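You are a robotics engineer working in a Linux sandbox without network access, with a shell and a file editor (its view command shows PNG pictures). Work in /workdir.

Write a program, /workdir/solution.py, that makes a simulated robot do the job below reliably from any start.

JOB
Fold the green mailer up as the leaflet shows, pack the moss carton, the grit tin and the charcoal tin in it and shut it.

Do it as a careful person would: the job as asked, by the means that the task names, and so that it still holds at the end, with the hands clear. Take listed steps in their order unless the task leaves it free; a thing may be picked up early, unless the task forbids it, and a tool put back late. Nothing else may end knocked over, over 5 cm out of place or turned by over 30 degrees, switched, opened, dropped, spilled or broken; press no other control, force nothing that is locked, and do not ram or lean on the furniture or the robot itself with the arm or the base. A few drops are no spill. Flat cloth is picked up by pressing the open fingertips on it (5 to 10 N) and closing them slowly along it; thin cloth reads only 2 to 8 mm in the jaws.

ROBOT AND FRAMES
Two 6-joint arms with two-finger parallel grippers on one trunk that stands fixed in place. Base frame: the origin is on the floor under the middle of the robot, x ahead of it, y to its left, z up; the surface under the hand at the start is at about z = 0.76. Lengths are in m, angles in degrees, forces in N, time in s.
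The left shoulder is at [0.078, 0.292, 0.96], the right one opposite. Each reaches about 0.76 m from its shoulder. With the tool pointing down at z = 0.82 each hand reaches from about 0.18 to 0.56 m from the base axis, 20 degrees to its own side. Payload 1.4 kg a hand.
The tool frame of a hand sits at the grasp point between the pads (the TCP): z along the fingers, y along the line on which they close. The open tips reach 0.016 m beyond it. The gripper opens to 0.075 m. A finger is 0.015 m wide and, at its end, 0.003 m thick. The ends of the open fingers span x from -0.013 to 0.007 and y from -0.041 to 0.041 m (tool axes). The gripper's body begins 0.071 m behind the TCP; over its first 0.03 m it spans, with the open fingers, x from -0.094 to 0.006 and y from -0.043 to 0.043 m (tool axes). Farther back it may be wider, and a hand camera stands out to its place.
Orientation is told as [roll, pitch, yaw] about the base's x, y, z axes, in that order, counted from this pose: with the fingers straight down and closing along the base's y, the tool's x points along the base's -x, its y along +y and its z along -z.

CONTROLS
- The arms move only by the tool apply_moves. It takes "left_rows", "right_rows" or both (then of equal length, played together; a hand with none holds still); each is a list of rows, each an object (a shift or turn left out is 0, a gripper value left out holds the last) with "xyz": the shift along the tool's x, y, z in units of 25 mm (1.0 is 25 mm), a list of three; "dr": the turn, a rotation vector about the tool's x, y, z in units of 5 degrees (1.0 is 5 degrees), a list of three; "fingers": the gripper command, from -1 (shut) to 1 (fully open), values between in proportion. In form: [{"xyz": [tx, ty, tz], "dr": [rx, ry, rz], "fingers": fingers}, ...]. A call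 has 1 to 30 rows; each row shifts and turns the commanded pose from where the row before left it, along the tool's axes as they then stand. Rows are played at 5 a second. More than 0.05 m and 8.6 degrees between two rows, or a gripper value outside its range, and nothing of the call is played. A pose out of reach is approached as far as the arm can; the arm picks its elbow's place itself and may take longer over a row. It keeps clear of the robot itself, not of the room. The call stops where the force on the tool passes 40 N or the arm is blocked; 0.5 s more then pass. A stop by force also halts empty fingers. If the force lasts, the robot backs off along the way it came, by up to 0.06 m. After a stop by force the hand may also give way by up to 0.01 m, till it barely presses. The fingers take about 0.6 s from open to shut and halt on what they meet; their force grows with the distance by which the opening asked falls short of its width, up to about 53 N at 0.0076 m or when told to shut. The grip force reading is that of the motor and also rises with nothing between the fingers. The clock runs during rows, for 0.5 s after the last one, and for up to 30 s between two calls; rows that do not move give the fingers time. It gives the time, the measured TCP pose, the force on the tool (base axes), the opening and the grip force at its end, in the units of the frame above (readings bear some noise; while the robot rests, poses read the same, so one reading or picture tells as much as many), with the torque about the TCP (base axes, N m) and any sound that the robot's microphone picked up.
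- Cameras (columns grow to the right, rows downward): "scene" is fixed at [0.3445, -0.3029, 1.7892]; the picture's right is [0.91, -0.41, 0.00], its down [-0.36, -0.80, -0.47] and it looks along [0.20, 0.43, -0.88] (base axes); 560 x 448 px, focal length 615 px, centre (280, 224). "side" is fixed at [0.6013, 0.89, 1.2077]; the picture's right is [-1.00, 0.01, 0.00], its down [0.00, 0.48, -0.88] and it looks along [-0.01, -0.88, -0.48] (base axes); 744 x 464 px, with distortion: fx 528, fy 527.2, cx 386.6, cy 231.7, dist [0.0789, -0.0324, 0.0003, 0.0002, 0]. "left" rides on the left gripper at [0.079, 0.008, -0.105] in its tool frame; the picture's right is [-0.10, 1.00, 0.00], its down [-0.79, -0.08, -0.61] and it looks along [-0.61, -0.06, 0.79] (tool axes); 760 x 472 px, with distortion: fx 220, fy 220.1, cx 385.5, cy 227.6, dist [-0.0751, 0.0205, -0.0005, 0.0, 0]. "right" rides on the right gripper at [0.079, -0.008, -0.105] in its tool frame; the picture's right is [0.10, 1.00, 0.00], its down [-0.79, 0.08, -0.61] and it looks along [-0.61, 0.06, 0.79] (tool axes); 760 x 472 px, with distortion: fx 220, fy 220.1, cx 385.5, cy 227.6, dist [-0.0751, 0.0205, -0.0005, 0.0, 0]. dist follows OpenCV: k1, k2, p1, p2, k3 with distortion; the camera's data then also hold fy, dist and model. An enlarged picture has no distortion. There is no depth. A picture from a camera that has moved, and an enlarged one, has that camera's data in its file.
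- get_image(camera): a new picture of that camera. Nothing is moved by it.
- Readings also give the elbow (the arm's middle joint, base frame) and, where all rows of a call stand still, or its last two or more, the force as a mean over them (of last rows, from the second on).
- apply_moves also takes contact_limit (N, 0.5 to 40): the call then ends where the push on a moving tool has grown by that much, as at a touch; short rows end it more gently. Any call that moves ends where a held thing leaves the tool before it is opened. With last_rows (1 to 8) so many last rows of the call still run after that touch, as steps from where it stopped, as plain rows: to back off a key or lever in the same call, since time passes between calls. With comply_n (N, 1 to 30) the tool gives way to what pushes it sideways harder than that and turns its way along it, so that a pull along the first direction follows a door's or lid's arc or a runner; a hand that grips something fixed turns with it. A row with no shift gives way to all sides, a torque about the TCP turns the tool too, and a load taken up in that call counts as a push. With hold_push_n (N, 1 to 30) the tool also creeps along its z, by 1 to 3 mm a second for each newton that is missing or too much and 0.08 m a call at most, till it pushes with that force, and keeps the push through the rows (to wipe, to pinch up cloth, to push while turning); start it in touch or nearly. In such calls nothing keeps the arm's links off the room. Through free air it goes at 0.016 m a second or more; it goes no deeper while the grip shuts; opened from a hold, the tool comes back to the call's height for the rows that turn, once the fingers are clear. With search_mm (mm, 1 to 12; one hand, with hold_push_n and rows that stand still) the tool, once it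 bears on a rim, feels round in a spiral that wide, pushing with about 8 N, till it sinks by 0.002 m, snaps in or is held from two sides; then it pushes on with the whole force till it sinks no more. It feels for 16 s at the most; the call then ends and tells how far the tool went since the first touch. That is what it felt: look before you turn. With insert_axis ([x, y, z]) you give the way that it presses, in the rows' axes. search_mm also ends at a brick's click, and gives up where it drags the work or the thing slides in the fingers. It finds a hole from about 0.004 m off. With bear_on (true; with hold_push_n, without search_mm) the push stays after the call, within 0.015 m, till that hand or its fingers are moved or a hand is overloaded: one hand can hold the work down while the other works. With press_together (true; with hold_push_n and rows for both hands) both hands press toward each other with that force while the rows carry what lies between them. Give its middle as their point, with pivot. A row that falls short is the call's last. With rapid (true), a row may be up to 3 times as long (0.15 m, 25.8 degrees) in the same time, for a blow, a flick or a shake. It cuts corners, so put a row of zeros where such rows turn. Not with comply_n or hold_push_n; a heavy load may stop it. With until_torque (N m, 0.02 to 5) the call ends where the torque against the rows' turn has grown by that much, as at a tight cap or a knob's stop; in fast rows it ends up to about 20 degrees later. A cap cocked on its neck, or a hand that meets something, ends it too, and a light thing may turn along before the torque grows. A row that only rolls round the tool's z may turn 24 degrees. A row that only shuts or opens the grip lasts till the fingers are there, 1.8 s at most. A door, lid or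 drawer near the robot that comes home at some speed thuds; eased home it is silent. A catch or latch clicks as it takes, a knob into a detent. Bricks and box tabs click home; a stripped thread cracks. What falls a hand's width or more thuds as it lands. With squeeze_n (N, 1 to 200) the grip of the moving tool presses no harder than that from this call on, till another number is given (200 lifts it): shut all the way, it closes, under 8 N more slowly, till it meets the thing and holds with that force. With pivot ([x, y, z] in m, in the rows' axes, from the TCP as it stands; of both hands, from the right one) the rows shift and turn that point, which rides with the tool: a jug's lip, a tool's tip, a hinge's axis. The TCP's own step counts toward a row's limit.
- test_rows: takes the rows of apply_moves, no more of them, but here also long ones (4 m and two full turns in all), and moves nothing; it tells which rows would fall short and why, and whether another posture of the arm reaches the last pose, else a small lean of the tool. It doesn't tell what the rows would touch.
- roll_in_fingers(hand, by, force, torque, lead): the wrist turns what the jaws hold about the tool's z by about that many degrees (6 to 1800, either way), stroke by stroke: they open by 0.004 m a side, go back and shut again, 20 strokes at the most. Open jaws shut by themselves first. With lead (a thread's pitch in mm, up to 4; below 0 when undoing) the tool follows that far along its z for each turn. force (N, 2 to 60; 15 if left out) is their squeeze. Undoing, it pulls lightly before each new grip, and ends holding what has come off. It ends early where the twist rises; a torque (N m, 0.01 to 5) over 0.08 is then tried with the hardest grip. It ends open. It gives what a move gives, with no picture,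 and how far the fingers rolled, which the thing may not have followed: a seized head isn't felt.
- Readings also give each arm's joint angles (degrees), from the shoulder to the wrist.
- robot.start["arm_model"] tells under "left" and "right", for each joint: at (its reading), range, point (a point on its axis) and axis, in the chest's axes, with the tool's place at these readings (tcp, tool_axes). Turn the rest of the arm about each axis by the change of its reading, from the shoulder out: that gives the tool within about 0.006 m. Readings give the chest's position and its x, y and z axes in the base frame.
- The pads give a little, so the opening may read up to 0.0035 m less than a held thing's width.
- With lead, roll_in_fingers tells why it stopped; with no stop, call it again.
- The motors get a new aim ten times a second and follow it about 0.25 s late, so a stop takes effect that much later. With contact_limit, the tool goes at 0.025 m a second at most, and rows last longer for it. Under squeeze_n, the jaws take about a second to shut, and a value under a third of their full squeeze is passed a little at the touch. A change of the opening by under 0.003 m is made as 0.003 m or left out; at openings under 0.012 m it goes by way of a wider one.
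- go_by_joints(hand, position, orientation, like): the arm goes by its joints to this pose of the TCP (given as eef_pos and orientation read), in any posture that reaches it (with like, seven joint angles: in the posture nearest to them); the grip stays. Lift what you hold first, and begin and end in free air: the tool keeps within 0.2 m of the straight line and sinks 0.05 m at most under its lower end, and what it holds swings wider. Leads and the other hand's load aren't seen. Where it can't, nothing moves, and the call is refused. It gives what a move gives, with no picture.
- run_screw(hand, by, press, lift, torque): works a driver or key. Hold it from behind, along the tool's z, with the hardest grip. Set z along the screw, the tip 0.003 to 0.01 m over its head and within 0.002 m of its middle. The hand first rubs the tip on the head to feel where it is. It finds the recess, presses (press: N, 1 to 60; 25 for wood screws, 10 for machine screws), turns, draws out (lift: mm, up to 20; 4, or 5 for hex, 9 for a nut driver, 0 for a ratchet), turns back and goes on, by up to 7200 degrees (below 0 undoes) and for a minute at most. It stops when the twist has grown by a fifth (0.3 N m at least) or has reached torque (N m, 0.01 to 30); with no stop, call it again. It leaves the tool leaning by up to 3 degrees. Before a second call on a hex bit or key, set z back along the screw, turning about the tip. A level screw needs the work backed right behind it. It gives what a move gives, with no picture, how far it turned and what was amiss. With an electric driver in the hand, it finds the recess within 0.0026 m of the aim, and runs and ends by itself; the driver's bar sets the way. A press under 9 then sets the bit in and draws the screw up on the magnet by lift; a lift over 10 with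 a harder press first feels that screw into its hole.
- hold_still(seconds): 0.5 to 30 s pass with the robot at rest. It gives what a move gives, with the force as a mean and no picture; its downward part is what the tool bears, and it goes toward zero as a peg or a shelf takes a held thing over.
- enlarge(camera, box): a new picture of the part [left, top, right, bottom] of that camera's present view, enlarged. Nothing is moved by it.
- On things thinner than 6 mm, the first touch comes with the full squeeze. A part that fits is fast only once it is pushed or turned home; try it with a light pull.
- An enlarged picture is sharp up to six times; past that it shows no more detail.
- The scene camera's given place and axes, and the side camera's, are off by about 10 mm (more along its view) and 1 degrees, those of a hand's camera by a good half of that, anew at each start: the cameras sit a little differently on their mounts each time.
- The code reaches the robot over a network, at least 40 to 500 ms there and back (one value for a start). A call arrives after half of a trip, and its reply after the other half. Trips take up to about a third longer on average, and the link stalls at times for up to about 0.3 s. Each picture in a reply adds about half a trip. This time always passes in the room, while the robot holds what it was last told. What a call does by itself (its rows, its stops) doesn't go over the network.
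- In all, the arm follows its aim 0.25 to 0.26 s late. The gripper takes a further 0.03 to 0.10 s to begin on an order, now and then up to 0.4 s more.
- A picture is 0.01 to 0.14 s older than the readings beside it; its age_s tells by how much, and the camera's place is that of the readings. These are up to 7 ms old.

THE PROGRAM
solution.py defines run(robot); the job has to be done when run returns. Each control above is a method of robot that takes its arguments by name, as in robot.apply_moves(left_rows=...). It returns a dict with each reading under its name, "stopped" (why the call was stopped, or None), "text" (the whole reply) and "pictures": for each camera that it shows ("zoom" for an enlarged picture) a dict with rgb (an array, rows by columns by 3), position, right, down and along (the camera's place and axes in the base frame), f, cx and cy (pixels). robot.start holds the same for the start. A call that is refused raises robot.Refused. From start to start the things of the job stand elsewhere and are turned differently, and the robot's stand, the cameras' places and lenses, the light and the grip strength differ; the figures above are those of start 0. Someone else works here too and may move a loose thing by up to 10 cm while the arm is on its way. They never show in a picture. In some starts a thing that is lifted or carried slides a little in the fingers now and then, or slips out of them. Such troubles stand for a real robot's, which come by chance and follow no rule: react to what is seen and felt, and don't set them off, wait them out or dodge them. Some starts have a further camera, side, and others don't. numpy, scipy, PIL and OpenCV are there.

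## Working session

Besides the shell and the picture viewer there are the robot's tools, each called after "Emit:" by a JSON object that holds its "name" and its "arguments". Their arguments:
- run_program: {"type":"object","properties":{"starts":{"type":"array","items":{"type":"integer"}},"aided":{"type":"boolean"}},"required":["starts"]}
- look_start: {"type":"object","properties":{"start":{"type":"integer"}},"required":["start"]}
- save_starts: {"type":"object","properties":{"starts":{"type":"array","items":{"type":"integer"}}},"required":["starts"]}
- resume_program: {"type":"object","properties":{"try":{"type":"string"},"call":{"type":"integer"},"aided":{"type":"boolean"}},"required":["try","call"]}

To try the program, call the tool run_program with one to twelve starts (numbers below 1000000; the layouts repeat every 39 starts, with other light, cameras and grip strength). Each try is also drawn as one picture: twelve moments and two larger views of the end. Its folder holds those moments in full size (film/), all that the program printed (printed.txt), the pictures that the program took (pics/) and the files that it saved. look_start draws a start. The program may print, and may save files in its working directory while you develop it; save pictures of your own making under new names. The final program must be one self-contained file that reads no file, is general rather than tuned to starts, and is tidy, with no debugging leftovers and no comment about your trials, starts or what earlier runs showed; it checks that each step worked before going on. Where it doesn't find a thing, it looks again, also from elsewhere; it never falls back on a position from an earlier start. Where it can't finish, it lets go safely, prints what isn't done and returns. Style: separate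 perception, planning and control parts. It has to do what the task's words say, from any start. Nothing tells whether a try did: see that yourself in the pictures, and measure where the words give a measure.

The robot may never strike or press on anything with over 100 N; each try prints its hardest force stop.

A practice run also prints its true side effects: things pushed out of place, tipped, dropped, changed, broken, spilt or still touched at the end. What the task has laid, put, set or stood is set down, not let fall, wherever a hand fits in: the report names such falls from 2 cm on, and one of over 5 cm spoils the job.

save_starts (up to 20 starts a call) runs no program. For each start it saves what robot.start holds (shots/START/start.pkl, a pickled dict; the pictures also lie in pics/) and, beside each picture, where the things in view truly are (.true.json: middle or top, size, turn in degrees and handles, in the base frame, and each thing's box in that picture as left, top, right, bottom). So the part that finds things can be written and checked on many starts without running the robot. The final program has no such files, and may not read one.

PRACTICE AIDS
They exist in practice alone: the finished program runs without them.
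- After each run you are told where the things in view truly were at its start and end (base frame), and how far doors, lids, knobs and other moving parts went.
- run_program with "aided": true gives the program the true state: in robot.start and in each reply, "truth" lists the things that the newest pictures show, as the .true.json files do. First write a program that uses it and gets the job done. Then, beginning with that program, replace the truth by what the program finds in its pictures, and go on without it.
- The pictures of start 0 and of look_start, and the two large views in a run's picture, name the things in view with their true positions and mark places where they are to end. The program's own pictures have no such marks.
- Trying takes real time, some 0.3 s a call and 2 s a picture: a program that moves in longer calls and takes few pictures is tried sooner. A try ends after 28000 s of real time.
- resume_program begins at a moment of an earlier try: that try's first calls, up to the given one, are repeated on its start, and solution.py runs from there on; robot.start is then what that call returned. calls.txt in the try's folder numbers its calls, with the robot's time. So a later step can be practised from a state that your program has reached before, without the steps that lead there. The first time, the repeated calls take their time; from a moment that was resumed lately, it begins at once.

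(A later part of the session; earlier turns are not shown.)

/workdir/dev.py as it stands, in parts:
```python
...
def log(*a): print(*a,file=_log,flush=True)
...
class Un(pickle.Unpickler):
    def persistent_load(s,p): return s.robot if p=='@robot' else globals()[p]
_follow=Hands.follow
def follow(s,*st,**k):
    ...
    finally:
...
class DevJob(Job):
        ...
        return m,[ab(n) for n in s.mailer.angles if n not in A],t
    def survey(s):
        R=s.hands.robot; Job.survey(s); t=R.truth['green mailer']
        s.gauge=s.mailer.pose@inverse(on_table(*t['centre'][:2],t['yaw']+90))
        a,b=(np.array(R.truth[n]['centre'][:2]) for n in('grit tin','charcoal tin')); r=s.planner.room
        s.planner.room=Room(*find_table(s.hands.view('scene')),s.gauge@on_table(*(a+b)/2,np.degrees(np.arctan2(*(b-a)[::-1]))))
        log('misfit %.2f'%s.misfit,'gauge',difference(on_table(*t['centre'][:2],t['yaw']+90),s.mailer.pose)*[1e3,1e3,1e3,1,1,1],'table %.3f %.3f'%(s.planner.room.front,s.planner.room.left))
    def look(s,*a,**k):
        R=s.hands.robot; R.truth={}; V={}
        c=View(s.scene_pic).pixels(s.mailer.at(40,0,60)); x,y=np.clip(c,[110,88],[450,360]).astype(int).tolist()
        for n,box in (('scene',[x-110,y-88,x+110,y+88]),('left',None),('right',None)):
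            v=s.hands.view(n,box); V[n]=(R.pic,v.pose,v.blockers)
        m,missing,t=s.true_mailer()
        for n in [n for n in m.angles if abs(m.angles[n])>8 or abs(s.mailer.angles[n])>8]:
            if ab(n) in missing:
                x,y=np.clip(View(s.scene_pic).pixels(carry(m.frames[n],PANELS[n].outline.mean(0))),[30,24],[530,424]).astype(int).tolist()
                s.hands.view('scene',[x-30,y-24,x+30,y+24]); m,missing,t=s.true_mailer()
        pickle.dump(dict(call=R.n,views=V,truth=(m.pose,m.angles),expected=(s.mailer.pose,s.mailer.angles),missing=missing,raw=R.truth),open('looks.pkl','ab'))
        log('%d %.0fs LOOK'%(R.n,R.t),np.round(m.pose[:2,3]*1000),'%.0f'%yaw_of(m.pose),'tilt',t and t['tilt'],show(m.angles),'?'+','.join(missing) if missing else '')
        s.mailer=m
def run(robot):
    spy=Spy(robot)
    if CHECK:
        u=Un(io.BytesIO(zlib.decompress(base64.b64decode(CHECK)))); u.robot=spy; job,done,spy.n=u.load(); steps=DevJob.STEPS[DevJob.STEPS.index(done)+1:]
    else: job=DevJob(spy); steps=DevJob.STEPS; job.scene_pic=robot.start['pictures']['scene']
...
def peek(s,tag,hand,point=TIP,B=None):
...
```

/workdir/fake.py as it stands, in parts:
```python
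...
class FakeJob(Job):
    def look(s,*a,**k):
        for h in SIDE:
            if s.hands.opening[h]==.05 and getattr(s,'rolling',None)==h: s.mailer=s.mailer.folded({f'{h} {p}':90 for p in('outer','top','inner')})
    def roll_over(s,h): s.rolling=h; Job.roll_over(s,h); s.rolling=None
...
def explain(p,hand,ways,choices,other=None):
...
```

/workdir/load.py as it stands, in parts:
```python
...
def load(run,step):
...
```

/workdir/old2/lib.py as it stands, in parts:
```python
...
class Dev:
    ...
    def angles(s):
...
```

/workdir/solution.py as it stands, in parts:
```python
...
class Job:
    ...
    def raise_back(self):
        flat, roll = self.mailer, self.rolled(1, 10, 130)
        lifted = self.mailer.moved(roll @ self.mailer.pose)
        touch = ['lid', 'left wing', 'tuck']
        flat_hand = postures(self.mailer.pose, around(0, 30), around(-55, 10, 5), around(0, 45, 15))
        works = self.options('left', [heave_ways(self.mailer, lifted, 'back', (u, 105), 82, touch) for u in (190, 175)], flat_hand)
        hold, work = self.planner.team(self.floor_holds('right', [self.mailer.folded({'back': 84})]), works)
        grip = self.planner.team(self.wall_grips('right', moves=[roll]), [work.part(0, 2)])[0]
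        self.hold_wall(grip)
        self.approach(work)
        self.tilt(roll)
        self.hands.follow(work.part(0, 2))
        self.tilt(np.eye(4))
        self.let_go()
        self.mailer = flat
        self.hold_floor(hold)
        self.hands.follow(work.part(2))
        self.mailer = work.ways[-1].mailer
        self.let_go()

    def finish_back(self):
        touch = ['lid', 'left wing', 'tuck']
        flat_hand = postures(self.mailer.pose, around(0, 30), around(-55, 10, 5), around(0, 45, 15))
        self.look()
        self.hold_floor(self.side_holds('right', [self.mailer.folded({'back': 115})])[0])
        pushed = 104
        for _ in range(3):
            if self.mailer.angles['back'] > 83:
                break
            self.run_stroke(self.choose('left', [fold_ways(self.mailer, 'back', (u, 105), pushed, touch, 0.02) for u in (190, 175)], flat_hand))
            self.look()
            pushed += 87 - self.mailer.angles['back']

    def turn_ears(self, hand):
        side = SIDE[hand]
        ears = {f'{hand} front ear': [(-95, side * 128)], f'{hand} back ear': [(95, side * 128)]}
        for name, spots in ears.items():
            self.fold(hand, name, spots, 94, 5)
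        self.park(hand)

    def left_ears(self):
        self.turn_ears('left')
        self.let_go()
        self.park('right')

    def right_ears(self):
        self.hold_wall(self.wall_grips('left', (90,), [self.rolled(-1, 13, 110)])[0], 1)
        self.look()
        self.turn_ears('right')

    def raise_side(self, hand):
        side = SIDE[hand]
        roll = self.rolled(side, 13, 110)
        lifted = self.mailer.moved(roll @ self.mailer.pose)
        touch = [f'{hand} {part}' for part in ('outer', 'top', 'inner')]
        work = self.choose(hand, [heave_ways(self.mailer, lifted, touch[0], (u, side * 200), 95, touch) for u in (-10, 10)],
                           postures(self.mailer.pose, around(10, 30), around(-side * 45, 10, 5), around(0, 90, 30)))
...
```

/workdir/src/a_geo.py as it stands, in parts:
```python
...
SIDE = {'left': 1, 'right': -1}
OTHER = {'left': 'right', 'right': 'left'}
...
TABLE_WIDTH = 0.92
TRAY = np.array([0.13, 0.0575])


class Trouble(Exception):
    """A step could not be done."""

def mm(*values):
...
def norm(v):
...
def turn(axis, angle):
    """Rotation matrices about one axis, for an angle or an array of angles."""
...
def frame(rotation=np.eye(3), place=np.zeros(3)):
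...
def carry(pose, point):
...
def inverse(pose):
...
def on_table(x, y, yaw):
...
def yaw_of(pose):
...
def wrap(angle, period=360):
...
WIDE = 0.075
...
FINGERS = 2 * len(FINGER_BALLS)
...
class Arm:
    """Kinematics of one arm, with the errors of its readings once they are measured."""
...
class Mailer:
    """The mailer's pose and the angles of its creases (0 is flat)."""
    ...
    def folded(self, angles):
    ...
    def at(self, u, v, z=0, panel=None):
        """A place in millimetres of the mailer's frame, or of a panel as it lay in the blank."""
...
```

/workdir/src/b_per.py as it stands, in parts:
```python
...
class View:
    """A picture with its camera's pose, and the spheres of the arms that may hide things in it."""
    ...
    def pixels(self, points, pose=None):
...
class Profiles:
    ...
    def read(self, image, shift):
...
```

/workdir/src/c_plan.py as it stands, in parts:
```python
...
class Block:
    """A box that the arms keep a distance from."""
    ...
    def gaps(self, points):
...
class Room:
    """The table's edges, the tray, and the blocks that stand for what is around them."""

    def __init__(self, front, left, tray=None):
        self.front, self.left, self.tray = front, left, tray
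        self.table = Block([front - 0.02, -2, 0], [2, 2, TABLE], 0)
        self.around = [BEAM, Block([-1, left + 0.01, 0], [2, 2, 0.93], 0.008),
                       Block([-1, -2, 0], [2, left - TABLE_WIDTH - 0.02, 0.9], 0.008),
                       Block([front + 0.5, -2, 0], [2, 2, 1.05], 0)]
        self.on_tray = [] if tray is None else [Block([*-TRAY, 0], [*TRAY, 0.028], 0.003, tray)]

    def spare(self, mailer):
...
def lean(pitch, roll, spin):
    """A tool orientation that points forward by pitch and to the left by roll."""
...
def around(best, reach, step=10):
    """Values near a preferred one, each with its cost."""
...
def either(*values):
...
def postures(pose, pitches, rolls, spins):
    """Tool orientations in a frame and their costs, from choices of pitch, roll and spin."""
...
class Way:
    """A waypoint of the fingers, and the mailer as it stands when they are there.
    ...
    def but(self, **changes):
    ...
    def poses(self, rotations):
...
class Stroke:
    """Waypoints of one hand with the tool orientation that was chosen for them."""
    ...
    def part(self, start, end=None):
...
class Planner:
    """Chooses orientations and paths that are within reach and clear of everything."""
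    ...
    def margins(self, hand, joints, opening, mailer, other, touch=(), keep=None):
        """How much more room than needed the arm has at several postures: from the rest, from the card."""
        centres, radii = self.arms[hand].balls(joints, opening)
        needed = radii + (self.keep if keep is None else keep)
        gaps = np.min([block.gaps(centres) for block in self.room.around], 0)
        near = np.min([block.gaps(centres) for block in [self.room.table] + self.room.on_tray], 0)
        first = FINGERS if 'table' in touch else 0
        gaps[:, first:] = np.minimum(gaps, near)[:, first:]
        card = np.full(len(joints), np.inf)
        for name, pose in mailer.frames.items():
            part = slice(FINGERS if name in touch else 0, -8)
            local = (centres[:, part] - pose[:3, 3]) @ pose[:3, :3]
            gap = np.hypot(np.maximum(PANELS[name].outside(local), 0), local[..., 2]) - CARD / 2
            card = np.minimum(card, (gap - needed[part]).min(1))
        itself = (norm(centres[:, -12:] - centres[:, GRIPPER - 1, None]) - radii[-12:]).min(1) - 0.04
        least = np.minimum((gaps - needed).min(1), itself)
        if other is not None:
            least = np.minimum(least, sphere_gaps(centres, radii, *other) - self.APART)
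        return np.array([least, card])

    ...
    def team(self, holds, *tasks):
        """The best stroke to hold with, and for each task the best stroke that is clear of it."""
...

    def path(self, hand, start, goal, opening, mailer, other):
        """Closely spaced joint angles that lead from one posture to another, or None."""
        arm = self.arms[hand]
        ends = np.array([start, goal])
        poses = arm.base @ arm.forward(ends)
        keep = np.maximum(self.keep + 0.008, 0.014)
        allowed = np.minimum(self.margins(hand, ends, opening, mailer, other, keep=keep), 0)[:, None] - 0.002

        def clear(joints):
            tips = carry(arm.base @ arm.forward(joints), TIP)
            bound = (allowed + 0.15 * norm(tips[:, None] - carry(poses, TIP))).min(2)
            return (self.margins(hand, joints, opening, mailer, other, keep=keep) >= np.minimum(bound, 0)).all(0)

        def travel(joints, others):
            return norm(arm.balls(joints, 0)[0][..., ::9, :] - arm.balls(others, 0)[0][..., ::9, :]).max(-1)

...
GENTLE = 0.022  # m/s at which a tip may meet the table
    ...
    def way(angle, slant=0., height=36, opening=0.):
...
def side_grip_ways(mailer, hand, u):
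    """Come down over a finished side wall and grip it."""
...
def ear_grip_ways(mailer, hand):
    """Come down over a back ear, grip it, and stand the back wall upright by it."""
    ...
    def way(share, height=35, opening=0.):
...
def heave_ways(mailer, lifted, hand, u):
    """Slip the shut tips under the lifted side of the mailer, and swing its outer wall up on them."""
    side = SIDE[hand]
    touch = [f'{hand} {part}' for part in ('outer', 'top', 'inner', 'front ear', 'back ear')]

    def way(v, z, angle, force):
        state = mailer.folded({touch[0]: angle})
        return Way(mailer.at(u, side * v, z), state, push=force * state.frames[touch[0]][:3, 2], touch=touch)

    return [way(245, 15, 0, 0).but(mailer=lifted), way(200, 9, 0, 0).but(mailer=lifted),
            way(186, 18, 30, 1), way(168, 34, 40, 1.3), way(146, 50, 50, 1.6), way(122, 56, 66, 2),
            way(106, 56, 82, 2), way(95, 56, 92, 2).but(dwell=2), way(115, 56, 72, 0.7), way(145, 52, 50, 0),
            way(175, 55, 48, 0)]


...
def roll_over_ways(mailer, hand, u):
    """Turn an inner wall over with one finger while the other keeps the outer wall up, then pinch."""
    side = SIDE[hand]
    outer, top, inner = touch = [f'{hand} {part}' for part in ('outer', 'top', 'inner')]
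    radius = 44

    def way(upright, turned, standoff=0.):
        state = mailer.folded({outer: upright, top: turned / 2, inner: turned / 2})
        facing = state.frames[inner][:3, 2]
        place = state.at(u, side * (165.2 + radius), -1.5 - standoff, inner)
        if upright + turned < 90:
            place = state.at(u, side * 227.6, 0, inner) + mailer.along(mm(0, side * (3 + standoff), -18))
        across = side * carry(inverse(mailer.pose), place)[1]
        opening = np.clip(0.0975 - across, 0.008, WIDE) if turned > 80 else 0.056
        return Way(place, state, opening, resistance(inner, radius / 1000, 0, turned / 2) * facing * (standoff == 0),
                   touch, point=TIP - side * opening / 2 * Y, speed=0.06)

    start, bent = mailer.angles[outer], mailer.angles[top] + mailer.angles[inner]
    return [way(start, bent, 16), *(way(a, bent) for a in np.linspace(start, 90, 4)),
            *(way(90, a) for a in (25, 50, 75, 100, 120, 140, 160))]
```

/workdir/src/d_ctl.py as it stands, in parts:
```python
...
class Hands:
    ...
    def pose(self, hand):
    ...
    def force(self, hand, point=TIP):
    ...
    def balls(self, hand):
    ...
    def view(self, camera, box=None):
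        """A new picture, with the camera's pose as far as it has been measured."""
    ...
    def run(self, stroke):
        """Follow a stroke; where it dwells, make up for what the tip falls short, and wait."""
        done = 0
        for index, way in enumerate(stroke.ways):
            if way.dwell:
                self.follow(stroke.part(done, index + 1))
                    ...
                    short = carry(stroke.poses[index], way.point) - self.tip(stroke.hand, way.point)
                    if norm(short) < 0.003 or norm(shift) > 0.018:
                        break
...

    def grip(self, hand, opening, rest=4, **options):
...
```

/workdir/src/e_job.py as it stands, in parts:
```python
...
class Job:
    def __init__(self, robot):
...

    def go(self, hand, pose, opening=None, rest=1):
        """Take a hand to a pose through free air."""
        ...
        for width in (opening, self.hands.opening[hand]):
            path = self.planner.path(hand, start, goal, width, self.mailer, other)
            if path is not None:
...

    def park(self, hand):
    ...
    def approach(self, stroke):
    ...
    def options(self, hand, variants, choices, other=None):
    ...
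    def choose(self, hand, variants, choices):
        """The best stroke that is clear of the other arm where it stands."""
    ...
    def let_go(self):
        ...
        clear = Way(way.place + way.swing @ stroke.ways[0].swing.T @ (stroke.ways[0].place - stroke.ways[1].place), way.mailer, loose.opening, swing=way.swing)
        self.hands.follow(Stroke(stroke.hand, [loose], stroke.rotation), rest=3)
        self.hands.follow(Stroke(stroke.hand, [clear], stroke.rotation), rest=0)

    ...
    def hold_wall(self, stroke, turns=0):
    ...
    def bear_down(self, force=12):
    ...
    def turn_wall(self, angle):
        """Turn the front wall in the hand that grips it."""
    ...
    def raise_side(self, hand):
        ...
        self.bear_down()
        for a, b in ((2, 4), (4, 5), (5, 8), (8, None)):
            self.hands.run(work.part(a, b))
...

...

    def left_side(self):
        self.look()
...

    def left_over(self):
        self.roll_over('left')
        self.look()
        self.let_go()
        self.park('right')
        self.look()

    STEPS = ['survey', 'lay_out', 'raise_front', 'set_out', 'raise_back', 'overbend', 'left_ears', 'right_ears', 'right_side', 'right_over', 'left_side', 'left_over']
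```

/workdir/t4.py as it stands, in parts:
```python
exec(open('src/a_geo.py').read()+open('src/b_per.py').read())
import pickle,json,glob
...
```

```bash
cd /workdir; ./pr 041 | tail -45; ls runs/041*/ runs/041*/pics | head -60
```

```text
 179 l [-58. 45. 37.] err [-0.4 0.2 2.5] P [ 0. -0.1 -0.4] op 2.5
 180 l [-58. 45. 37.] err [1.9 0.2 3.1] P [ -0.1 -0.9 -14.1] op 2.5
 181 r [ 0. -168. 34.] err [ 1.3 -3. 1.4] P [-0.4 2.1 0. ] op 0.0
183 heave2 tip [ 1.3 -171. 35.4] P [-0.4 2.1 0. ] op 0.0 g 38.1 box [0.3 2. ] 0 FR=87 BA=64 rfe=76 rbe=75 ro=21 rt=14 ri=13
 184 r [ 0. -146. 50.] err [ 1.1 -0.5 0.4] P [0.2 1.9 0.2] op 0.0
186 heave4 tip [ 1.1 -146.5 50.4] P [0.2 1.9 0.2] op 0.0 g 37.3 box [0.3 2. ] 0 FR=86 BA=63 rfe=82 rbe=75 ro=43 rt=5 ri=4
 187 r [ 0. -95. 56.] err [0.6 3.2 8.5] P [ 0.2 2.2 -2.1] op 0.0
 188 r [ 0. -95. 56.] err [ 1.1 6.1 16.7] P [ 0.6 1.6 -2.1] op 0.0
 189 r [ 0. -95. 56.] err [1.2 5.5 8.8] P [ 0.1 1. -1.1] op 0.0
 190 r [ 0. -95. 56.] err [-2.2 4.2 -0.4] P [-0.3 0.5 -0.4] op 0.0
193 heave5 tip [ -3.4 -96.2 46.8] P [-0.2 0.6 -0.5] op 0.0 g 38.1 box [0.3 2. ] 0 FR=87 BA=63 rfe=89 rbe=87 ro=86
 194 r [ 0. -175. 55.] err [-0.9 1.5 0.9] P [ 0.1 -0.9 1. ] op 0.0
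196 heave8 tip [ -0.9 -173.5 55.9] P [ 0.1 -0.9 1. ] op 0.0 g 37.6 box [0.3 2. ] 0 FR=87 BA=64 rfe=83 rbe=75 ro=46
 197 l [-56. 45. 37.] err [ 1.6 -1.3 2.4] P [-0.1 -0.1 0.2] op 2.5
 198 l [-56. 45. 37.] err [ 1.6 -1.3 2.4] P [-0.1 -0.1 0.2] op 32.5
 199 l [-55. 45. 87.] err [-0.9 0.4 -1.3] P [-0.2 0.5 2. ] op 32.5
202 391s LOOK [412. 75.] 9 tilt 0 FR=89 BA=64 lfe=77 lbe=76 rfe=85 rbe=75 ro=43 ?LI,TU,lt,li,lw
 204 l [42. 98. 47.] err [ 1.7 -0.9 4.1] P [ 0.7 -0.6 -2.7] op 32.5
 206 l [21. 91. 35.] err [ 2. -1.9 5.5] P [ 2.2 -0.6 -2.2] op 2.0
 207 l [21. 91. 35.] err [ 2.7 -2.5 5.5] P [ 0.4 -0.1 -12.1] op 2.0
210 404s LOOK [415. 74.] 9 tilt 0 FR=89 BA=92 lfe=77 lbe=90 rfe=84 rbe=88 ro=41 ?LI,TU,li,rw
== right_over 210 404s
 212 r [ 0. -132. 113.] err [ -0.8 -17. -7.2] P [ 0.6 3. -0.7] op 55.8
 213 r [ 0. -93. 117.] err [ 2.9 -53.1 -7.7] P [ 2.3 9. -4.2] op 55.0
215 over4 tip [ 2.9 -146.5 109.7] P [ 2.3 9. -4.2] op 55.0 g 0.0 box [2.3 1.7] 2 FR=88 BA=92 ro=59 rt=9 ri=10
 216 r [ 0. -75. 114.] err [ 8.2 -63.4 -7.9] P [ 0.3 11.2 -3.1] op 55.0
218 over5 tip [ 8.2 -137.9 105.9] P [ 0.3 11.2 -3.1] op 55.0 g 0.0 box [ 5.2 13.4] 3 FR=88 BA=92 ro=58 rt=11 ri=12
 219 r [ 0. -58. 102.] err [ 10.9 -73.3 -1.5] P [ 1.8 12.8 -7. ] op 54.5
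221 over6 tip [ 10.9 -130.9 100.7] P [ 1.8 12.8 -7. ] op 54.5 g 0.2 box [ 6.2 20.3] 3 FR=88 BA=92 ro=51 rt=15 ri=21
 222 r [ 0. -47. 85.] err [ 1. -59.3 -17.7] P [ 1.7 10.2 -7.2] op 55.3
224 over7 tip [ 1. -106.3 67.1] P [ 1.7 10.2 -7.2] op 55.3 g 0.0 box [ 4.2 26.7] 1 FR=87 BA=92 rfe=79 ro=28 rt=22 ri=80 rw=2
 225 r [ 0. -44. 65.] err [ 3.4 -10.6 6.2] P [ 2.9 3.5 -7.8] op 52.2
227 over8 tip [ 3.4 -55.1 71. ] P [ 2.9 3.5 -7.8] op 52.2 g 0.0 box [ 4.2 26.7] 1 FR=86 BA=92 rfe=86 rbe=89 ro=67 rt=19 ri=99
 228 r [ -0. -48. 49.] err [ 9.2 -3.3 20.6] P [ 6.6 4.5 -13.5] op 49.0
230 over9 tip [ 9.2 -51.8 69.9] P [ 6.6 4.5 -13.5] op 49.0 g 0.1 box [ 4.2 26.7] 1 FR=86 BA=92 rfe=87 rbe=89 ro=67 rt=18 ri=99
 231 r [ 0. -57. 36.] err [10.5 3.6 32.8] P [ 11.7 6. -20.2] op 41.0
233 over10 tip [ 10.5 -53.8 69. ] P [ 11.7 6. -20.2] op 41.0 g 5.5 box [ 4.2 26.7] 2 FR=87 BA=92 rfe=88 rbe=89 ro=68 rt=16 ri=102
 234 r [ 0. -70. 27.] err [35. 8.5 43.2] P [ 3.7 2.1 -11.5] op 28.5
236 over11 tip [ 35. -61.5 70. ] P [ 3.7 2.1 -11.5] op 28.5 g 2.6 box [ 4.2 26.7] 2 FR=88 BA=92 rfe=90 rbe=89 ro=70 rt=14 ri=104
239 426s LOOK [415. 101.] 11 tilt 0 FR=88 BA=92 lfe=77 lbe=94 rfe=89 rbe=89 ro=70 rt=14 ri=104 ?LI,TU,li
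242 pinch tip [ 38.9 -115.6 72.9] P [ 0.3 2.2 -9.1] op 0.0 g 37.9 box [ 1. -0.2] 0 FR=87 BA=92 rfe=87 rbe=89 ro=70 rt=16 ri=101
245 429s LOOK [416. 101.] 11 tilt 0 FR=87 BA=92 lfe=77 lbe=93 rfe=87 rbe=89 ro=70 rt=16 ri=101 ?LI,TU,li
249 433s LOOK [416. 101.] 11 tilt 0 FR=87 BA=92 lfe=77 lbe=93 rfe=87 rbe=89 ro=70 rt=16 ri=102 ?LI,TU,li
FAILED Trouble('no click') ['right_over', 'roll_over']
252 433s LOOK [416. 101.] 11 tilt 0 FR=87 BA=92 lfe=77 lbe=93 rfe=87 rbe=89 ro=70 rt=16 ri=102 ?LI,TU,li
runs/041_start22/:
calls.txt
ck_left_ears_147.pkl
ck_overbend_114.pkl
ck_raise_back_102.pkl
ck_right_ears_174.pkl
ck_right_side_210.pkl
film
film.png
log.txt
looks.pkl
pics
printed.txt
solution.py

runs/041_start22/pics:
110_zoom.json
110_zoom.png
112_left.json
112_left.png
113_right.json
113_right.png
116_zoom.json
116_zoom.png
117_left.json
117_left.png
121_zoom.json
121_zoom.png
122_left.json
122_left.png
123_right.json
123_right.png
132_zoom.json
132_zoom.png
133_left.json
133_left.png
134_right.json
134_right.png
142_zoom.json
142_zoom.png
143_left.json
143_left.png
144_right.json
144_right.png
148_zoom.json
148_zoom.png
149_left.json
149_left.png
150_right.json
150_right.png
151_zoom.json
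151_zoom.png
158_zoom.json
158_zoom.png
159_left.json
159_left.png
160_right.json
160_right.png
166_zoom.json
166_zoom.png
```

```bash
cd /workdir; python3 - <<'E'
import json,glob
for f in sorted(glob.glob('shots/22/pics/*.true.json')):
    d=json.load(open(f)); print(f)
    for t in (d if isinstance(d,list) else d.get('things',d)):
        if any(k in str(t.get('name')) for k in ('tin','carton','tray','inside')) or t.get('name')=='green mailer': print('  ',t)
    break
import pickle
L=pickle.load(open('layouts.pkl','rb')); print(L[22]['goods'], L[22]['tray'])
f=open('runs/041_start22/looks.pkl','rb')
while True:
    try: d=pickle.load(f)
    except EOFError: break
print(d['raw'].keys()); print(d['raw'].get('green mailer'))
E
tail -5 runs/041_start22/calls.txt | cut -c1-200
```

```text
shots/22/pics/000_left.true.json
   {'name': 'green mailer', 'centre': [0.377, 0.072, 0.721], 'size': [0.186, 0.113, 0.003], 'yaw': -94.0, 'tilt': 0, 'foot_top_z': [0.72, 0.723], 'box': [382, 136, 502, 207]}
   {'name': 'moss carton', 'centre': [0.384, -0.323, 0.736], 'size': [0.072, 0.046, 0.02], 'yaw': 15.0, 'tilt': 0, 'foot_top_z': [0.726, 0.746], 'box': [205, 189, 255, 231]}
   {'name': 'green mailer inside', 'top': [0.381, 0.072, 0.723], 'size': [0.142, 0.086], 'yaw': -94.0}
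   {'name': 'grit tin', 'centre': [0.359, -0.245, 0.735], 'size': [0.062, 0.042, 0.019], 'yaw': 23.0, 'tilt': 0, 'foot_top_z': [0.726, 0.745], 'box': [239, 174, 283, 213]}
   {'name': 'charcoal tin', 'centre': [0.409, -0.401, 0.736], 'size': [0.051, 0.051, 0.021], 'yaw': 22.0, 'tilt': 0, 'foot_top_z': [0.726, 0.747], 'box': [189, 213, 220, 238]}
   {'name': 'goods tray', 'centre': [0.384, -0.323, 0.725], 'size': [0.115, 0.26, 0.01], 'yaw': 18.0, 'tilt': 0, 'foot_top_z': [0.72, 0.73], 'box': [170, 152, 303, 248]}
{'moss carton': ([0.384, -0.323, 0.736], 15.0), 'grit tin': ([0.359, -0.245, 0.735], 23.0), 'charcoal tin': ([0.409, -0.401, 0.736], 22.0)} [[ 0.30521868  0.95228229  0.          0.384     ]
 [-0.95228229  0.30521868  0.         -0.323     ]
 [ 0.          0.          1.          0.72      ]
 [ 0.          0.          0.          1.        ]]
dict_keys(['green mailer', 'moss carton', 'green mailer inside', 'grit tin', 'charcoal tin', 'green mailer right wall top', 'green mailer left back ear', 'green mailer right inner wall', 'green mailer left front ear', 'green mailer right outer wall', 'green mailer right back ear', 'green mailer right lid wing', 'green mailer left outer wall', 'green mailer right front ear', 'green mailer left lid wing', 'green mailer left wall top'])
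{'name': 'green mailer', 'centre': [0.409, 0.094, 0.721], 'size': [0.186, 0.113, 0.003], 'yaw': -79.0, 'tilt': 0, 'foot_top_z': [0.72, 0.723]}
248 433.0 s get_image
249 433.1 s get_image
250 433.5 s enlarge
251 433.7 s get_image
252 433.9 s get_image
```

```bash
cd /workdir; python3 - <<'E'
import re
def sub(f,a,b,c=1):
    s=open(f).read(); assert a in s,(f,a); open(f,'w').write(s.replace(a,b,c))
# geometry: goods
sub('src/a_geo.py',"""TRAY = np.array([0.13, 0.0575])
""","""TRAY = np.array([0.13, 0.0575])
TRAY_FLOOR = 0.006
GOODS = {'moss carton': (0.072, 0.046, 0.020), 'grit tin': (0.062, 0.042, 0.019),
         'charcoal tin': (0.051, 0.051, 0.021)}
""")
P='src/c_plan.py'
sub(P,'''    def __init__(self, front, left, tray=None):
        self.front, self.left, self.tray = front, left, tray
''','''    def __init__(self, front, left, tray=None):
        self.front, self.left, self.tray = front, left, tray
        self.goods = {}
''')
sub(P,"""        self.on_tray = [] if tray is None else [Block([*-TRAY, 0], [*TRAY, 0.028], 0.003, tray)]
""","""        self.on_tray = [] if tray is None else [Block([*-TRAY, 0], [*TRAY, 0.01], 0.001, tray)]

    def loose(self):
        \"\"\"The blocks that stand for the goods, by name.\"\"\"
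        return {name: Block(np.multiply(GOODS[name], [-0.5, -0.5, 0]), np.multiply(GOODS[name], [0.5, 0.5, 1]),
                            0.002, pose) for name, pose in self.goods.items()}
""")
sub(P,"""        gaps[:, first:] = np.minimum(gaps, near)[:, first:]
""","""        gaps[:, first:] = np.minimum(gaps, near)[:, first:]
        for name, block in self.room.loose().items():
            first = FINGERS if name in touch else 0
            gaps[:, first:] = np.minimum(gaps[:, first:], block.gaps(centres[:, first:]))
""")
sub(P,"def path(self, hand, start, goal, opening, mailer, other):","def path(self, hand, start, goal, opening, mailer, other, load=0.):")
sub(P,"""        keep = np.maximum(self.keep + 0.008, 0.014)
""","""        keep = np.maximum(self.keep + 0.008, 0.014)
        keep[:2] += load
""")
sub(P,"way(95, 56, 92, 2).but(dwell=2), ","way(95, 54, 92, 2), ")
sub(P,"""            *(way(90, a) for a in (25, 50, 75, 100, 120, 140, 160))]""","""            *(way(90, a) for a in (25, 50, 75, 100, 120, 140, 160)),
            Way(mailer.at(u, side * 89.9, 24), mailer.folded(dict.fromkeys(touch, 90)), 0, touch=touch, speed=0.03)]


def pack_ways(mailer, name, pose, lowered, final):
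    \"\"\"Pick a good up, lower it into the mailer, and slide it sideways to its place.\"\"\"
    width, height = GOODS[name][1], mm(0, 0, 7)
    swing = pose[:3, :3] @ mailer.pose[:3, :3].T
    pick = Way(carry(pose, height), mailer, min(width + 0.02, WIDE), touch=[name, 'table'], swing=swing, speed=0.04)
    held = Way(mailer.at(4, lowered, 3) + height, mailer, 0, touch=['floor', 'table', *GOODS], speed=0.05)
    end = held.but(place=mailer.at(4, final, 3) + height, speed=0.03)

    def above(way, rise, **changes):
        return way.but(place=way.place + rise * Z, **changes)

    loose = end.but(opening=width + 0.005)
    return [above(pick, 0.045), pick, pick.but(opening=0), above(pick, 0.05, opening=0, speed=0.08),
            above(held, 0.085, opening=0, touch=()), above(held, 0.03, speed=0.08), above(held, 0.003),
            above(end, 0.003), end.but(push=-1.5 * Z, speed=GENTLE), loose,
            above(loose, 0.025), above(loose, 0.08, speed=0.1)]""")
D='src/d_ctl.py'
sub(D,"if norm(short) < 0.003 or norm(shift) > 0.018:","if norm(short) < 0.003 or norm(shift) > 0.018 or norm(self.force(stroke.hand)) > 9:")
J='src/e_job.py'
sub(J,"def go(self, hand, pose, opening=None, rest=1):","def go(self, hand, pose, opening=None, rest=1, load=0.):")
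sub(J,"path = self.planner.path(hand, start, goal, width, self.mailer, other)","path = self.planner.path(hand, start, goal, width, self.mailer, other, load)")
sub(J,"""        self.hands.follow(Stroke(stroke.hand, [loose], stroke.rotation), rest=3)
""","""        if self.hands.push[stroke.hand].any():
            self.hands.follow(Stroke(stroke.hand, [loose.but(opening=way.opening, speed=0.05)], stroke.rotation), rest=1)
        if loose.opening != way.opening:
            self.hands.grip(stroke.hand, loose.opening, 3)
""")
s=open(J).read()
i=s.index("        for a, b in ((2, 4), (4, 5)"); j=s.index("    def left_side(self):")
s=s[:i]+'''        self.hands.follow(work.part(2))
        self.mailer = work.ways[-1].mailer

    def ear_hold(self, hand):
        return self.options(hand, [ear_grip_ways(self.mailer, hand)], postures(self.mailer.pose, around(40, 15, 5), either(0), either(0)))

    def roll_over(self, hand):
        ears = {f'{hand} {part} ear': 90 for part in ('front', 'back')}
        works = self.options(hand, [roll_over_ways(self.mailer.folded(ears), hand, -10)],
                             postures(self.mailer.pose, around(25, 20, 5), around(0, 10, 5), either(0)), self.hands.balls(OTHER[hand]))
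        work = self.planner.team(self.ear_hold('left'), works)[1] if hand == 'right' else works[0]
        self.approach(work)
        self.hands.follow(work.part(0, 5))
        peek(self, 'up', hand, work.ways[4].point)
        self.hands.follow(work.part(5, -3))
        peek(self, '120', hand, work.ways[-4].point)
        if hand == 'right':
            self.let_go()
            self.look()
            self.hold_wall(self.choose('left', [ear_grip_ways(self.mailer, 'left')], postures(self.mailer.pose, around(40, 15, 5), either(0), either(0))), 2)
            self.bear_down(8)
        self.look()
        work = Stroke(hand, roll_over_ways(self.mailer, hand, -10), work.rotation)
        for i in (-3, -2, -1):
            self.hands.follow(work.part(i, i + 1 or None), rest=4 if i == -1 else 2)
            peek(self, 'over%d' % i, hand, work.ways[i].point)
        self.hands.grip(hand, 0.04)
        self.look()
        if self.mailer.angles[f'{hand} top'] + self.mailer.angles[f'{hand} inner'] < 165:
            raise Trouble('no click')
        self.mailer = self.mailer.folded({f'{hand} {part}': 90 for part in ('outer', 'top', 'inner', 'front ear', 'back ear')})
        self.hands.follow(Stroke(hand, side_grip_ways(self.mailer, hand, -10)[:1], work.rotation))

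    def right_side(self):
        self.turn_wall(87)
        self.raise_side('right')
        self.turn_wall(90)
        self.bear_down()
        self.look()

    def right_over(self):
        self.roll_over('right')
        self.let_go()
        self.park('left')

'''+s[j:]
i=s.index("    def left_over(self):")
s=s[:i]+'''    def left_over(self):
        self.roll_over('left')
        self.let_go()
        self.park('left')
        self.look()

    def pack_good(self, name, lowered, final):
        room, rounded = self.planner.room, GOODS[name][0] == GOODS[name][1]
        headings = np.arange(60, 121, 15) if rounded else [0]
        choices = np.array([(heading, tilt) for heading in headings for tilt in range(15, 50, 5)], float)
        rotations = self.mailer.pose[:3, :3] @ turn(Z, choices[:, 0]) @ lean(choices[:, 1], 0, 0)
        strokes = []
        for spin in range(0, 360, 20 if rounded else 180):
            ways = pack_ways(self.mailer, name, room.goods[name] @ frame(turn(Z, spin)), lowered, final)
            wide = [way.but(opening=way.opening or GOODS[name][1]) for way in ways]
            strokes += [Stroke('right', ways, s.rotation, s.margin, s.cost) for s in self.planner.strokes(
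                'right', wide, (rotations, ((choices[:, 1] - 30) / 30) ** 2), self.hands.balls('left'))]
        if not strokes:
            raise Trouble(f'the {name} is out of reach')
        work = max(strokes, key=lambda stroke: stroke.score)
        self.approach(work)
        self.hands.follow(work.part(0, 2))
        self.hands.grip('right', 0, 7, squeeze_n=20)
        del room.goods[name]
        self.hands.follow(work.part(3, 4))
        self.go('right', work.poses[4], load=0.03)
        self.look()
        self.hands.follow(work.part(4, 7))
        self.hands.follow(work.part(7, 9))
        self.hands.grip('right', work.ways[9].opening, 3, squeeze_n=200)
        self.hands.follow(work.part(10))
        room.goods[name] = self.mailer.pose @ frame(place=mm(4, final, 3))
        self.look()

    def pack(self):
        self.find_goods()
        self.pack_good('moss carton', -35, -35)
        self.pack_good('grit tin', 26, 2)
        self.pack_good('charcoal tin', 55, 44)

    STEPS = ['survey', 'lay_out', 'raise_front', 'set_out', 'raise_back', 'overbend', 'left_ears', 'right_ears', 'right_side', 'right_over', 'left_side', 'left_over', 'pack']
'''
open(J,'w').write(s)
sub('dev.py',"    def look(s,*a,**k):","""    def find_goods(s):
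        R=s.hands.robot; s.hands.view('scene'); r=s.planner.room
        for n in GOODS:
            if n not in R.truth:
                x,y=np.clip(View(s.scene_pic).pixels(r.tray[:3,3]),[80,64],[480,384]).astype(int).tolist(); s.hands.view('scene',[x-80,y-64,x+80,y+64])
            t=R.truth[n]; r.goods[n]=s.gauge@frame(turn(Z,t['yaw']),[*t['centre'][:2],t['foot_top_z'][0]])
    def look(s,*a,**k):""")
sub('dev.py',"        s.mailer=m\n","""        s.mailer=m
        G=[(n[:4],carry(inverse(m.pose)@s.gauge,R.truth[n]['centre'])*1000,round(wrap(R.truth[n]['yaw']-yaw_of(m.pose),180)),R.truth[n]['tilt']) for n in GOODS if n in R.truth]
        G=[g for g in G if abs(g[1][1])<100]
        if G: log('    goods',*G)
""")
sub('dev.py',"    def persistent_load(s,p): return s.robot if p=='@robot' else globals()[p]","""    def persistent_load(s,p): return s.robot if p=='@robot' else globals()[p]
Room.goods={}""")
sub('fake.py',"""            if s.hands.opening[h]==.05 and""","""            if s.hands.opening[h]==.04 and""")
sub('fake.py',"    def survey(s):","""    def find_goods(s): s.planner.room.goods={n:frame(turn(Z,y),[*c[:2],.726]) for n,(c,y) in s.lay['goods'].items()}
    def survey(s):""")
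E
export OMP_NUM_THREADS=1; time python3 fake.py 22 -v | tail -22
```

```text
         best [27, 38, -89]: 9:right wing=-2 0:right back ear/f=-1 0:table=1 10:right back ear/f=2 8:right wing=5 0:right inner=6
right_side
     r [   0. -200.    9.] [10, 55, -15] m 7.6
right_over
     r [ -10. -186.   83.] [20, 10, 0] m -6.5
         best [20, 10, 0]: 12:right front ear/f=-7 9:right front ear/f=6 10:right front ear/f=6 11:right front ear/f=7 8:right front ear/f=7 12:right back ear/f=7
     l [34. 96. 44.] [45, 0, 0] m 0.9
         best [45, 0, 0]: 1:left wing/f=1 4:left front ear/f=1 2:left wing/f=3 3:left wing/f=5 1:left wing=5 2:left wing=5
left_side
     r [-10. -90.  32.] [35, 0, 0] m 7.4
     l [  0. 200.   9.] [20, -60, 15] m 6.3
left_over
     l [-10. 186.  83.] [30, -5, 0] m -8.6
         best [30, -5, 0]: 12:left front ear/f=-9 9:arm=-1 8:arm=-0 12:left back ear/f=2 11:tuck=2 12:tuck=2
pack
     r [ -26. -268.   13.] [35, 0, 0] m -1.8
         best [35, 0, 0]: 9:right top/f=-2 9:right inner/f=-2 4:tuck/f=-0 11:tuck/f=-0 4:tuck=2 6:tuck=2
     r [ -51. -190.   13.] [35, 0, 0] m -0.4
         best [35, 0, 0]: 4:tuck/f=-0 11:tuck/f=-0 0:beam=1 3:beam=1 4:tuck=2 11:tuck=2
  ! right best [19, 30, 55]: 2:rtab=-31 1:rtab=-31 0:rtab=-31 3:rtab=-31 7:tuck=-31 8:tuck=-31
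  ! right best [-13, 21, 122]: 2:rtab=-46 1:rtab=-46 0:rtab=-46 3:rtab=-46 6:tuck=-38 9:tuck=-37
22 [410. -55.] 423s survey 99/0s lay_out 21/1s raise_front 4/2s set_out 23/0s raise_back 1/2s overbend 1/1s left_ears -2/2s right_ears -2/2s right_side 8/1s right_over -7/1s left_side 6/1s left_over -9/0s pack FAILED the charcoal tin is out of reach @['pack', 'pack_good']
real	0m14.612s
user	0m14.183s
sys	0m0.333s
```

```bash
cd /workdir; cat > t5.py <<'E'
import sys; sys.argv=['x','']
src=open('fake.py').read().split("for st in map(int")[0]; exec(src)
arms={h:Arm(h) for h in SIDE}; room=Room(0.25,0.6); p=Planner(arms,room)
A={'front':90,'back':88,'lid':0}
for h in SIDE: A|={f'{h} {q}':90 for q in('outer','top','inner','front ear','back ear')}
for x,y,yaw in ((.41,-.055,0),(.41,.05,0),(.41,.15,0),(.435,.05,0),(.39,.05,0)):
  m=Mailer(on_table(x,y,yaw),A)
  for name,lo,fi in (('charcoal tin',55,44),('charcoal tin',-55,-44),('moss carton',-35,-35),('moss carton',35,35)):
    w=pack_ways(m,name,m.pose,lo,fi)[4:]; w=[a.but(opening=a.opening or GOODS[name][1]) for a in w]
    out=[]
    for hd in (range(-150,181,15) if name[0]=='c' else [0]):
        best=(-99,0)
        for t in range(0,56,5):
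            R=(m.pose[:3,:3]@turn(Z,hd)@lean(t,0,0))[None]; s=p.strokes('right',w,(R,np.zeros(1)))
            if s and s[0].margin*1000>best[0]: best=(s[0].margin*1000,t)
            if name[0]=='m' and s: out.append('%d:%.0f'%(t,s[0].margin*1000))
        if name[0]=='c' and best[0]>-9: out.append('h%d/t%d:%.0f'%(hd,best[1],best[0]))
    print(x,y,name[:4],lo,*out)
E
python3 t5.py
```

```text
0.41 -0.055 char 55 h30/t35:-7 h45/t35:-8
0.41 -0.055 char -55 h-45/t35:-8 h-30/t35:-7
0.41 -0.055 moss -35 30:-0 35:-2 40:-4
0.41 -0.055 moss 35 30:-0 35:-2 40:-4
0.41 0.05 char 55 h30/t35:-7 h45/t35:-8
0.41 0.05 char -55 h-45/t35:-8 h-30/t35:-7
0.41 0.05 moss -35 25:-8 30:-0 35:-2 40:-4
0.41 0.05 moss 35 25:-5 30:-0 35:-2 40:-4
0.41 0.15 char 55 h30/t35:-7 h45/t35:-8
0.41 0.15 char -55
0.41 0.15 moss -35 25:-5 30:-0 35:-2 40:-4
0.41 0.15 moss 35
0.435 0.05 char 55 h30/t35:-7 h45/t35:-8
0.435 0.05 char -55 h-45/t35:-8 h-30/t35:-7
0.435 0.05 moss -35 30:-0 35:-2 40:-4
0.435 0.05 moss 35 25:-5 30:-0 35:-2 40:-4
0.39 0.05 char 55 h30/t35:-7 h45/t35:-8
0.39 0.05 char -55 h-45/t35:-8 h-30/t35:-7
0.39 0.05 moss -35 25:-6 30:-0 35:-2 40:-4
0.39 0.05 moss 35 25:-5 30:-0 35:-2 40:-4
```

```bash
cd /workdir; cat > t5.py <<'E'
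import sys; sys.argv=['x','']
src=open('fake.py').read().split("for st in map(int")[0]; exec(src)
arms={h:Arm(h) for h in SIDE}; room=Room(0.25,0.6); p=Planner(arms,room)
A={'front':90,'back':88,'lid':0}
for h in SIDE: A|={f'{h} {q}':90 for q in('outer','top','inner','front ear','back ear')}
for x,y,yaw in ((.41,.05,0),):
  m=Mailer(on_table(x,y,yaw),A)
  for name,lo,fi,hds in (('charcoal tin',55,44,(30,45,60,75,90)),('moss carton',-35,-35,(0,))):
    w=pack_ways(m,name,m.pose,lo,fi)[4:]; w=[a.but(opening=a.opening or GOODS[name][1]) for a in w]
    for hd in hds:
        R=np.array([m.pose[:3,:3]@turn(Z,hd)@lean(t,0,0) for t in range(0,56,5)])
        print(hd,explain(p,'right',w,(R,0)))
E
python3 t5.py
```

```text
30 best [31, 17, 25]: 5:front/f=-7 4:front/f=-7 2:left top/f=-6 2:left inner/f=-6 2:front/f=-4 3:front/f=-4
45 best [26, 24, 39]: 5:front/f=-8 4:front/f=-8 5:lid/f=-6 6:lid/f=-5 2:front/f=-5 3:front/f=-5
60 best [16, 26, 56]: 4:tuck=-12 5:tuck=-12 3:tuck=-12 5:lid/f=-12 2:tuck=-12 6:lid/f=-11
75 best [10, 34, 72]: 5:tuck=-23 4:tuck=-23 3:tuck=-22 2:tuck=-22 4:right top=-21 5:right top=-21
90 best [0, 15, 90]: 5:tuck=-35 4:tuck=-35 3:tuck=-35 6:tuck=-29 2:tuck=-26 1:tuck=-21
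0 best [30, 0, 0]: 5:right top/f=-0 5:right inner/f=-0 4:right top/f=2 4:right inner/f=2 2:right top/f=3 2:right inner/f=3
```

```bash
cd /workdir; python3 - <<'E'
def sub(f,a,b,c=1):
    s=open(f).read(); assert a in s,(f,a); open(f,'w').write(s.replace(a,b,c))
P='src/c_plan.py'; J='src/e_job.py'
sub(P,"mailer.folded(dict.fromkeys(touch, 90)), 0, touch=touch, speed=0.03)]","mailer.folded(dict.fromkeys(touch, 90)), 0, speed=0.03,\n                touch=[*touch, f'{hand} front ear', f'{hand} back ear'])]")
sub(P,"mailer.at(4, lowered, 3) + height, mailer, 0, touch=['floor', 'table', *GOODS]","mailer.at(*lowered, 3) + height, mailer, 0, touch=['floor', 'lid', 'tuck', 'table', *GOODS]")
sub(P,"mailer.at(4, final, 3)","mailer.at(*final, 3)")
sub(P,"above(held, 0.085, opening=0, touch=())","above(held, 0.075, opening=0, touch=['lid', 'tuck'])")
sub(J,"mm(4, final, 3)","mm(*final, 3)")
sub(J,"np.arange(60, 121, 15)","np.arange(25, 56, 5)")
sub(J,"-35, -35)","(4, -34), (4, -34))"); sub(J,"26, 2)","(4, 27), (4, 2))"); sub(J,"55, 44)","(10, 53), (10, 44))")
E
export OMP_NUM_THREADS=1; time python3 fake.py 22 -v | tail -16
```

```text
     l [34. 96. 44.] [45, 0, 0] m 0.9
         best [45, 0, 0]: 1:left wing/f=1 4:left front ear/f=1 2:left wing/f=3 3:left wing/f=5 1:left wing=5 2:left wing=5
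left_side
     r [-10. -90.  32.] [35, 0, 0] m 7.4
     l [  0. 200.   9.] [20, -60, 15] m 6.3
left_over
     l [-10. 186.  83.] [35, -10, 0] m 1.8
         best [35, -10, 0]: 12:front/f=2 11:front/f=4 9:left front ear/f=6 10:left front ear/f=6 11:left front ear/f=6 8:left front ear/f=7
pack
     r [ -26. -268.   13.] [35, 0, 0] m -0.9
         best [35, 0, 0]: 9:right top/f=-1 9:right inner/f=-1 6:tuck=2 7:tuck=2 11:tuck=2 9:tuck=2
     r [ -51. -190.   13.] [35, 0, 0] m 0.6
         best [35, 0, 0]: 0:beam=1 3:beam=1 11:tuck=2 4:tuck=3 8:front=3 9:front=3
     r [  -1. -346.   13.] [37, 16, 20] m -7.8
         best [37, 16, 20]: 9:front/f=-8 9:front=-4 8:front=-4 11:tuck=-4 4:tuck=-4 0:reach=-2
22 [410. -55.] 451s survey 99/0s lay_out 21/1s raise_front 4/2s set_out 23/0s raise_back 1/2s overbend 1/1s left_ears -2/2s right_ears -2/2s right_side 8/1s right_over 1/1s left_side 6/1s left_over 2/0s pack -8/4s
real	0m16.864s
user	0m16.589s
sys	0m0.274s
```

```bash
cd /workdir; ./mk pack 041_start22 right_ears
```

```text
runs/041_start22/ck_right_ears_174.pkl
```

Emit:
{"name": "resume_program", "arguments": {"try": "041_start22", "call": 174, "aided": true}}

```text
start 22: the program ran to its end; ended at 418 s after 49 calls; force stops 0; side effects: refill left back ear is still touched; refill right inner is still touched; picture: runs/042_start22/film.png
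truly, at the start (base frame, m): green mailer middle [0.377, 0.072, 0.721], turned -94.0 degrees; moss carton middle [0.384, -0.323, 0.736], turned 15.0 degrees; green mailer inside top [0.381, 0.072, 0.723], turned -94.0 degrees; grit tin middle [0.359, -0.245, 0.735], turned 23.0 degrees; charcoal tin middle [0.409, -0.401, 0.736], turned 22.0 degrees; green mailer right front ear middle [0.281, -0.036, 0.721], turned to -0.0 degrees (shut 90.0, open 0.0); green mailer front wall middle [0.288, 0.079, 0.721], turned to 0.0 degrees (shut 90.0, open 0.0); goods tray middle [0.384, -0.323, 0.725], turned 18.0 degrees; green mailer right outer wall middle [0.368, -0.054, 0.721], turned to -0.0 degrees (shut 90.0, open 0.0); green mailer right wall top middle [0.365, -0.089, 0.721], turned to 0.0 degrees (shut 90.0, open 0.0); green mailer right inner wall middle [0.362, -0.124, 0.721], turned to 0.0 degrees (shut 90.0, open 0.0); green mailer right back ear middle [0.456, -0.049, 0.721], turned to 0.0 degrees (shut 90.0, open 0.0); green mailer left front ear middle [0.298, 0.193, 0.721], turned to -0.0 degrees (shut 90.0, open 0.0); green mailer back wall middle [0.466, 0.065, 0.721], turned to -0.0 degrees (shut 90.0, open 0.0); green mailer left outer wall middle [0.386, 0.198, 0.721], turned to -0.0 degrees (shut 90.0, open 0.0); green mailer left wall top middle [0.389, 0.234, 0.721], turned to 0.0 degrees (shut 90.0, open 0.0)
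truly, at the end (base frame, m): green mailer middle [0.404, 0.067, 0.721], turned -81.0 degrees; moss carton middle [0.384, -0.323, 0.736], turned 15.0 degrees; green mailer inside top [0.408, 0.067, 0.723], turned -81.0 degrees; grit tin middle [0.359, -0.245, 0.735], turned 23.0 degrees; charcoal tin middle [0.409, -0.401, 0.736], turned 22.0 degrees; green mailer right inner wall middle [0.415, -0.004, 0.764], turned to 99.7 degrees (shut 90.0, open 0.0); green mailer right outer wall middle [0.419, -0.026, 0.754], turned to 89.2 degrees (shut 90.0, open 0.0); green mailer right front ear middle [0.387, -0.027, 0.753], turned to 89.5 degrees (shut 90.0, open 0.0); green mailer left back ear middle [0.421, 0.16, 0.752], turned to 89.7 degrees (shut 90.0, open 0.0); green mailer right wall top middle [0.418, -0.024, 0.789], turned to 47.7 degrees (shut 90.0, open 0.0); green mailer left front ear middle [0.358, 0.156, 0.753], turned to 77.3 degrees (shut 90.0, open 0.0); green mailer right back ear middle [0.448, -0.018, 0.752], turned to 89.5 degrees (shut 90.0, open 0.0); green mailer left outer wall middle [0.385, 0.191, 0.722], turned to 0.3 degrees (shut 90.0, open 0.0); green mailer left lid wing middle [0.442, 0.18, 0.842], turned to 0.1 degrees (shut 90.0, open 0.0); green mailer left wall top middle [0.379, 0.226, 0.722], turned to 1.0 degrees (shut 90.0, open 0.0); green mailer front wall middle [0.348, 0.058, 0.754], turned to 89.4 degrees (shut 90.0, open 0.0)
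truly, parts that move: green mailer right front ear turns from 90 (shut) to 0 (open) degrees: -0 at the start, -73 to 140.6 on the way, 89.5 at the end; green mailer front wall turns from 90 (shut) to 0 (open) degrees: 0 at the start, 0 to 161.1 on the way, 89.4 at the end; green mailer right outer wall turns from 90 (shut) to 0 (open) degrees: -0 at the start, -0.1 to 90.4 on the way, 89.2 at the end; green mailer right wall top turns from 90 (shut) to 0 (open) degrees: 0 at the start, 0 to 56.8 on the way, 47.7 at the end; green mailer right inner wall turns from 90 (shut) to 0 (open) degrees: 0 at the start, 0 to 119.6 on the way, 99.7 at the end; green mailer right back ear turns from 90 (shut) to 0 (open) degrees: 0 at the start, -0.6 to 138.4 on the way, 89.5 at the end; green mailer left front ear turns from 90 (shut) to 0 (open) degrees: -0 at the start, -73 to 143.6 on the way, 77.3 at the end; green mailer back wall turns from 90 (shut) to 0 (open) degrees: -0 at the start, -0.2 to 76.8 on the way, 63.9 at the end
```

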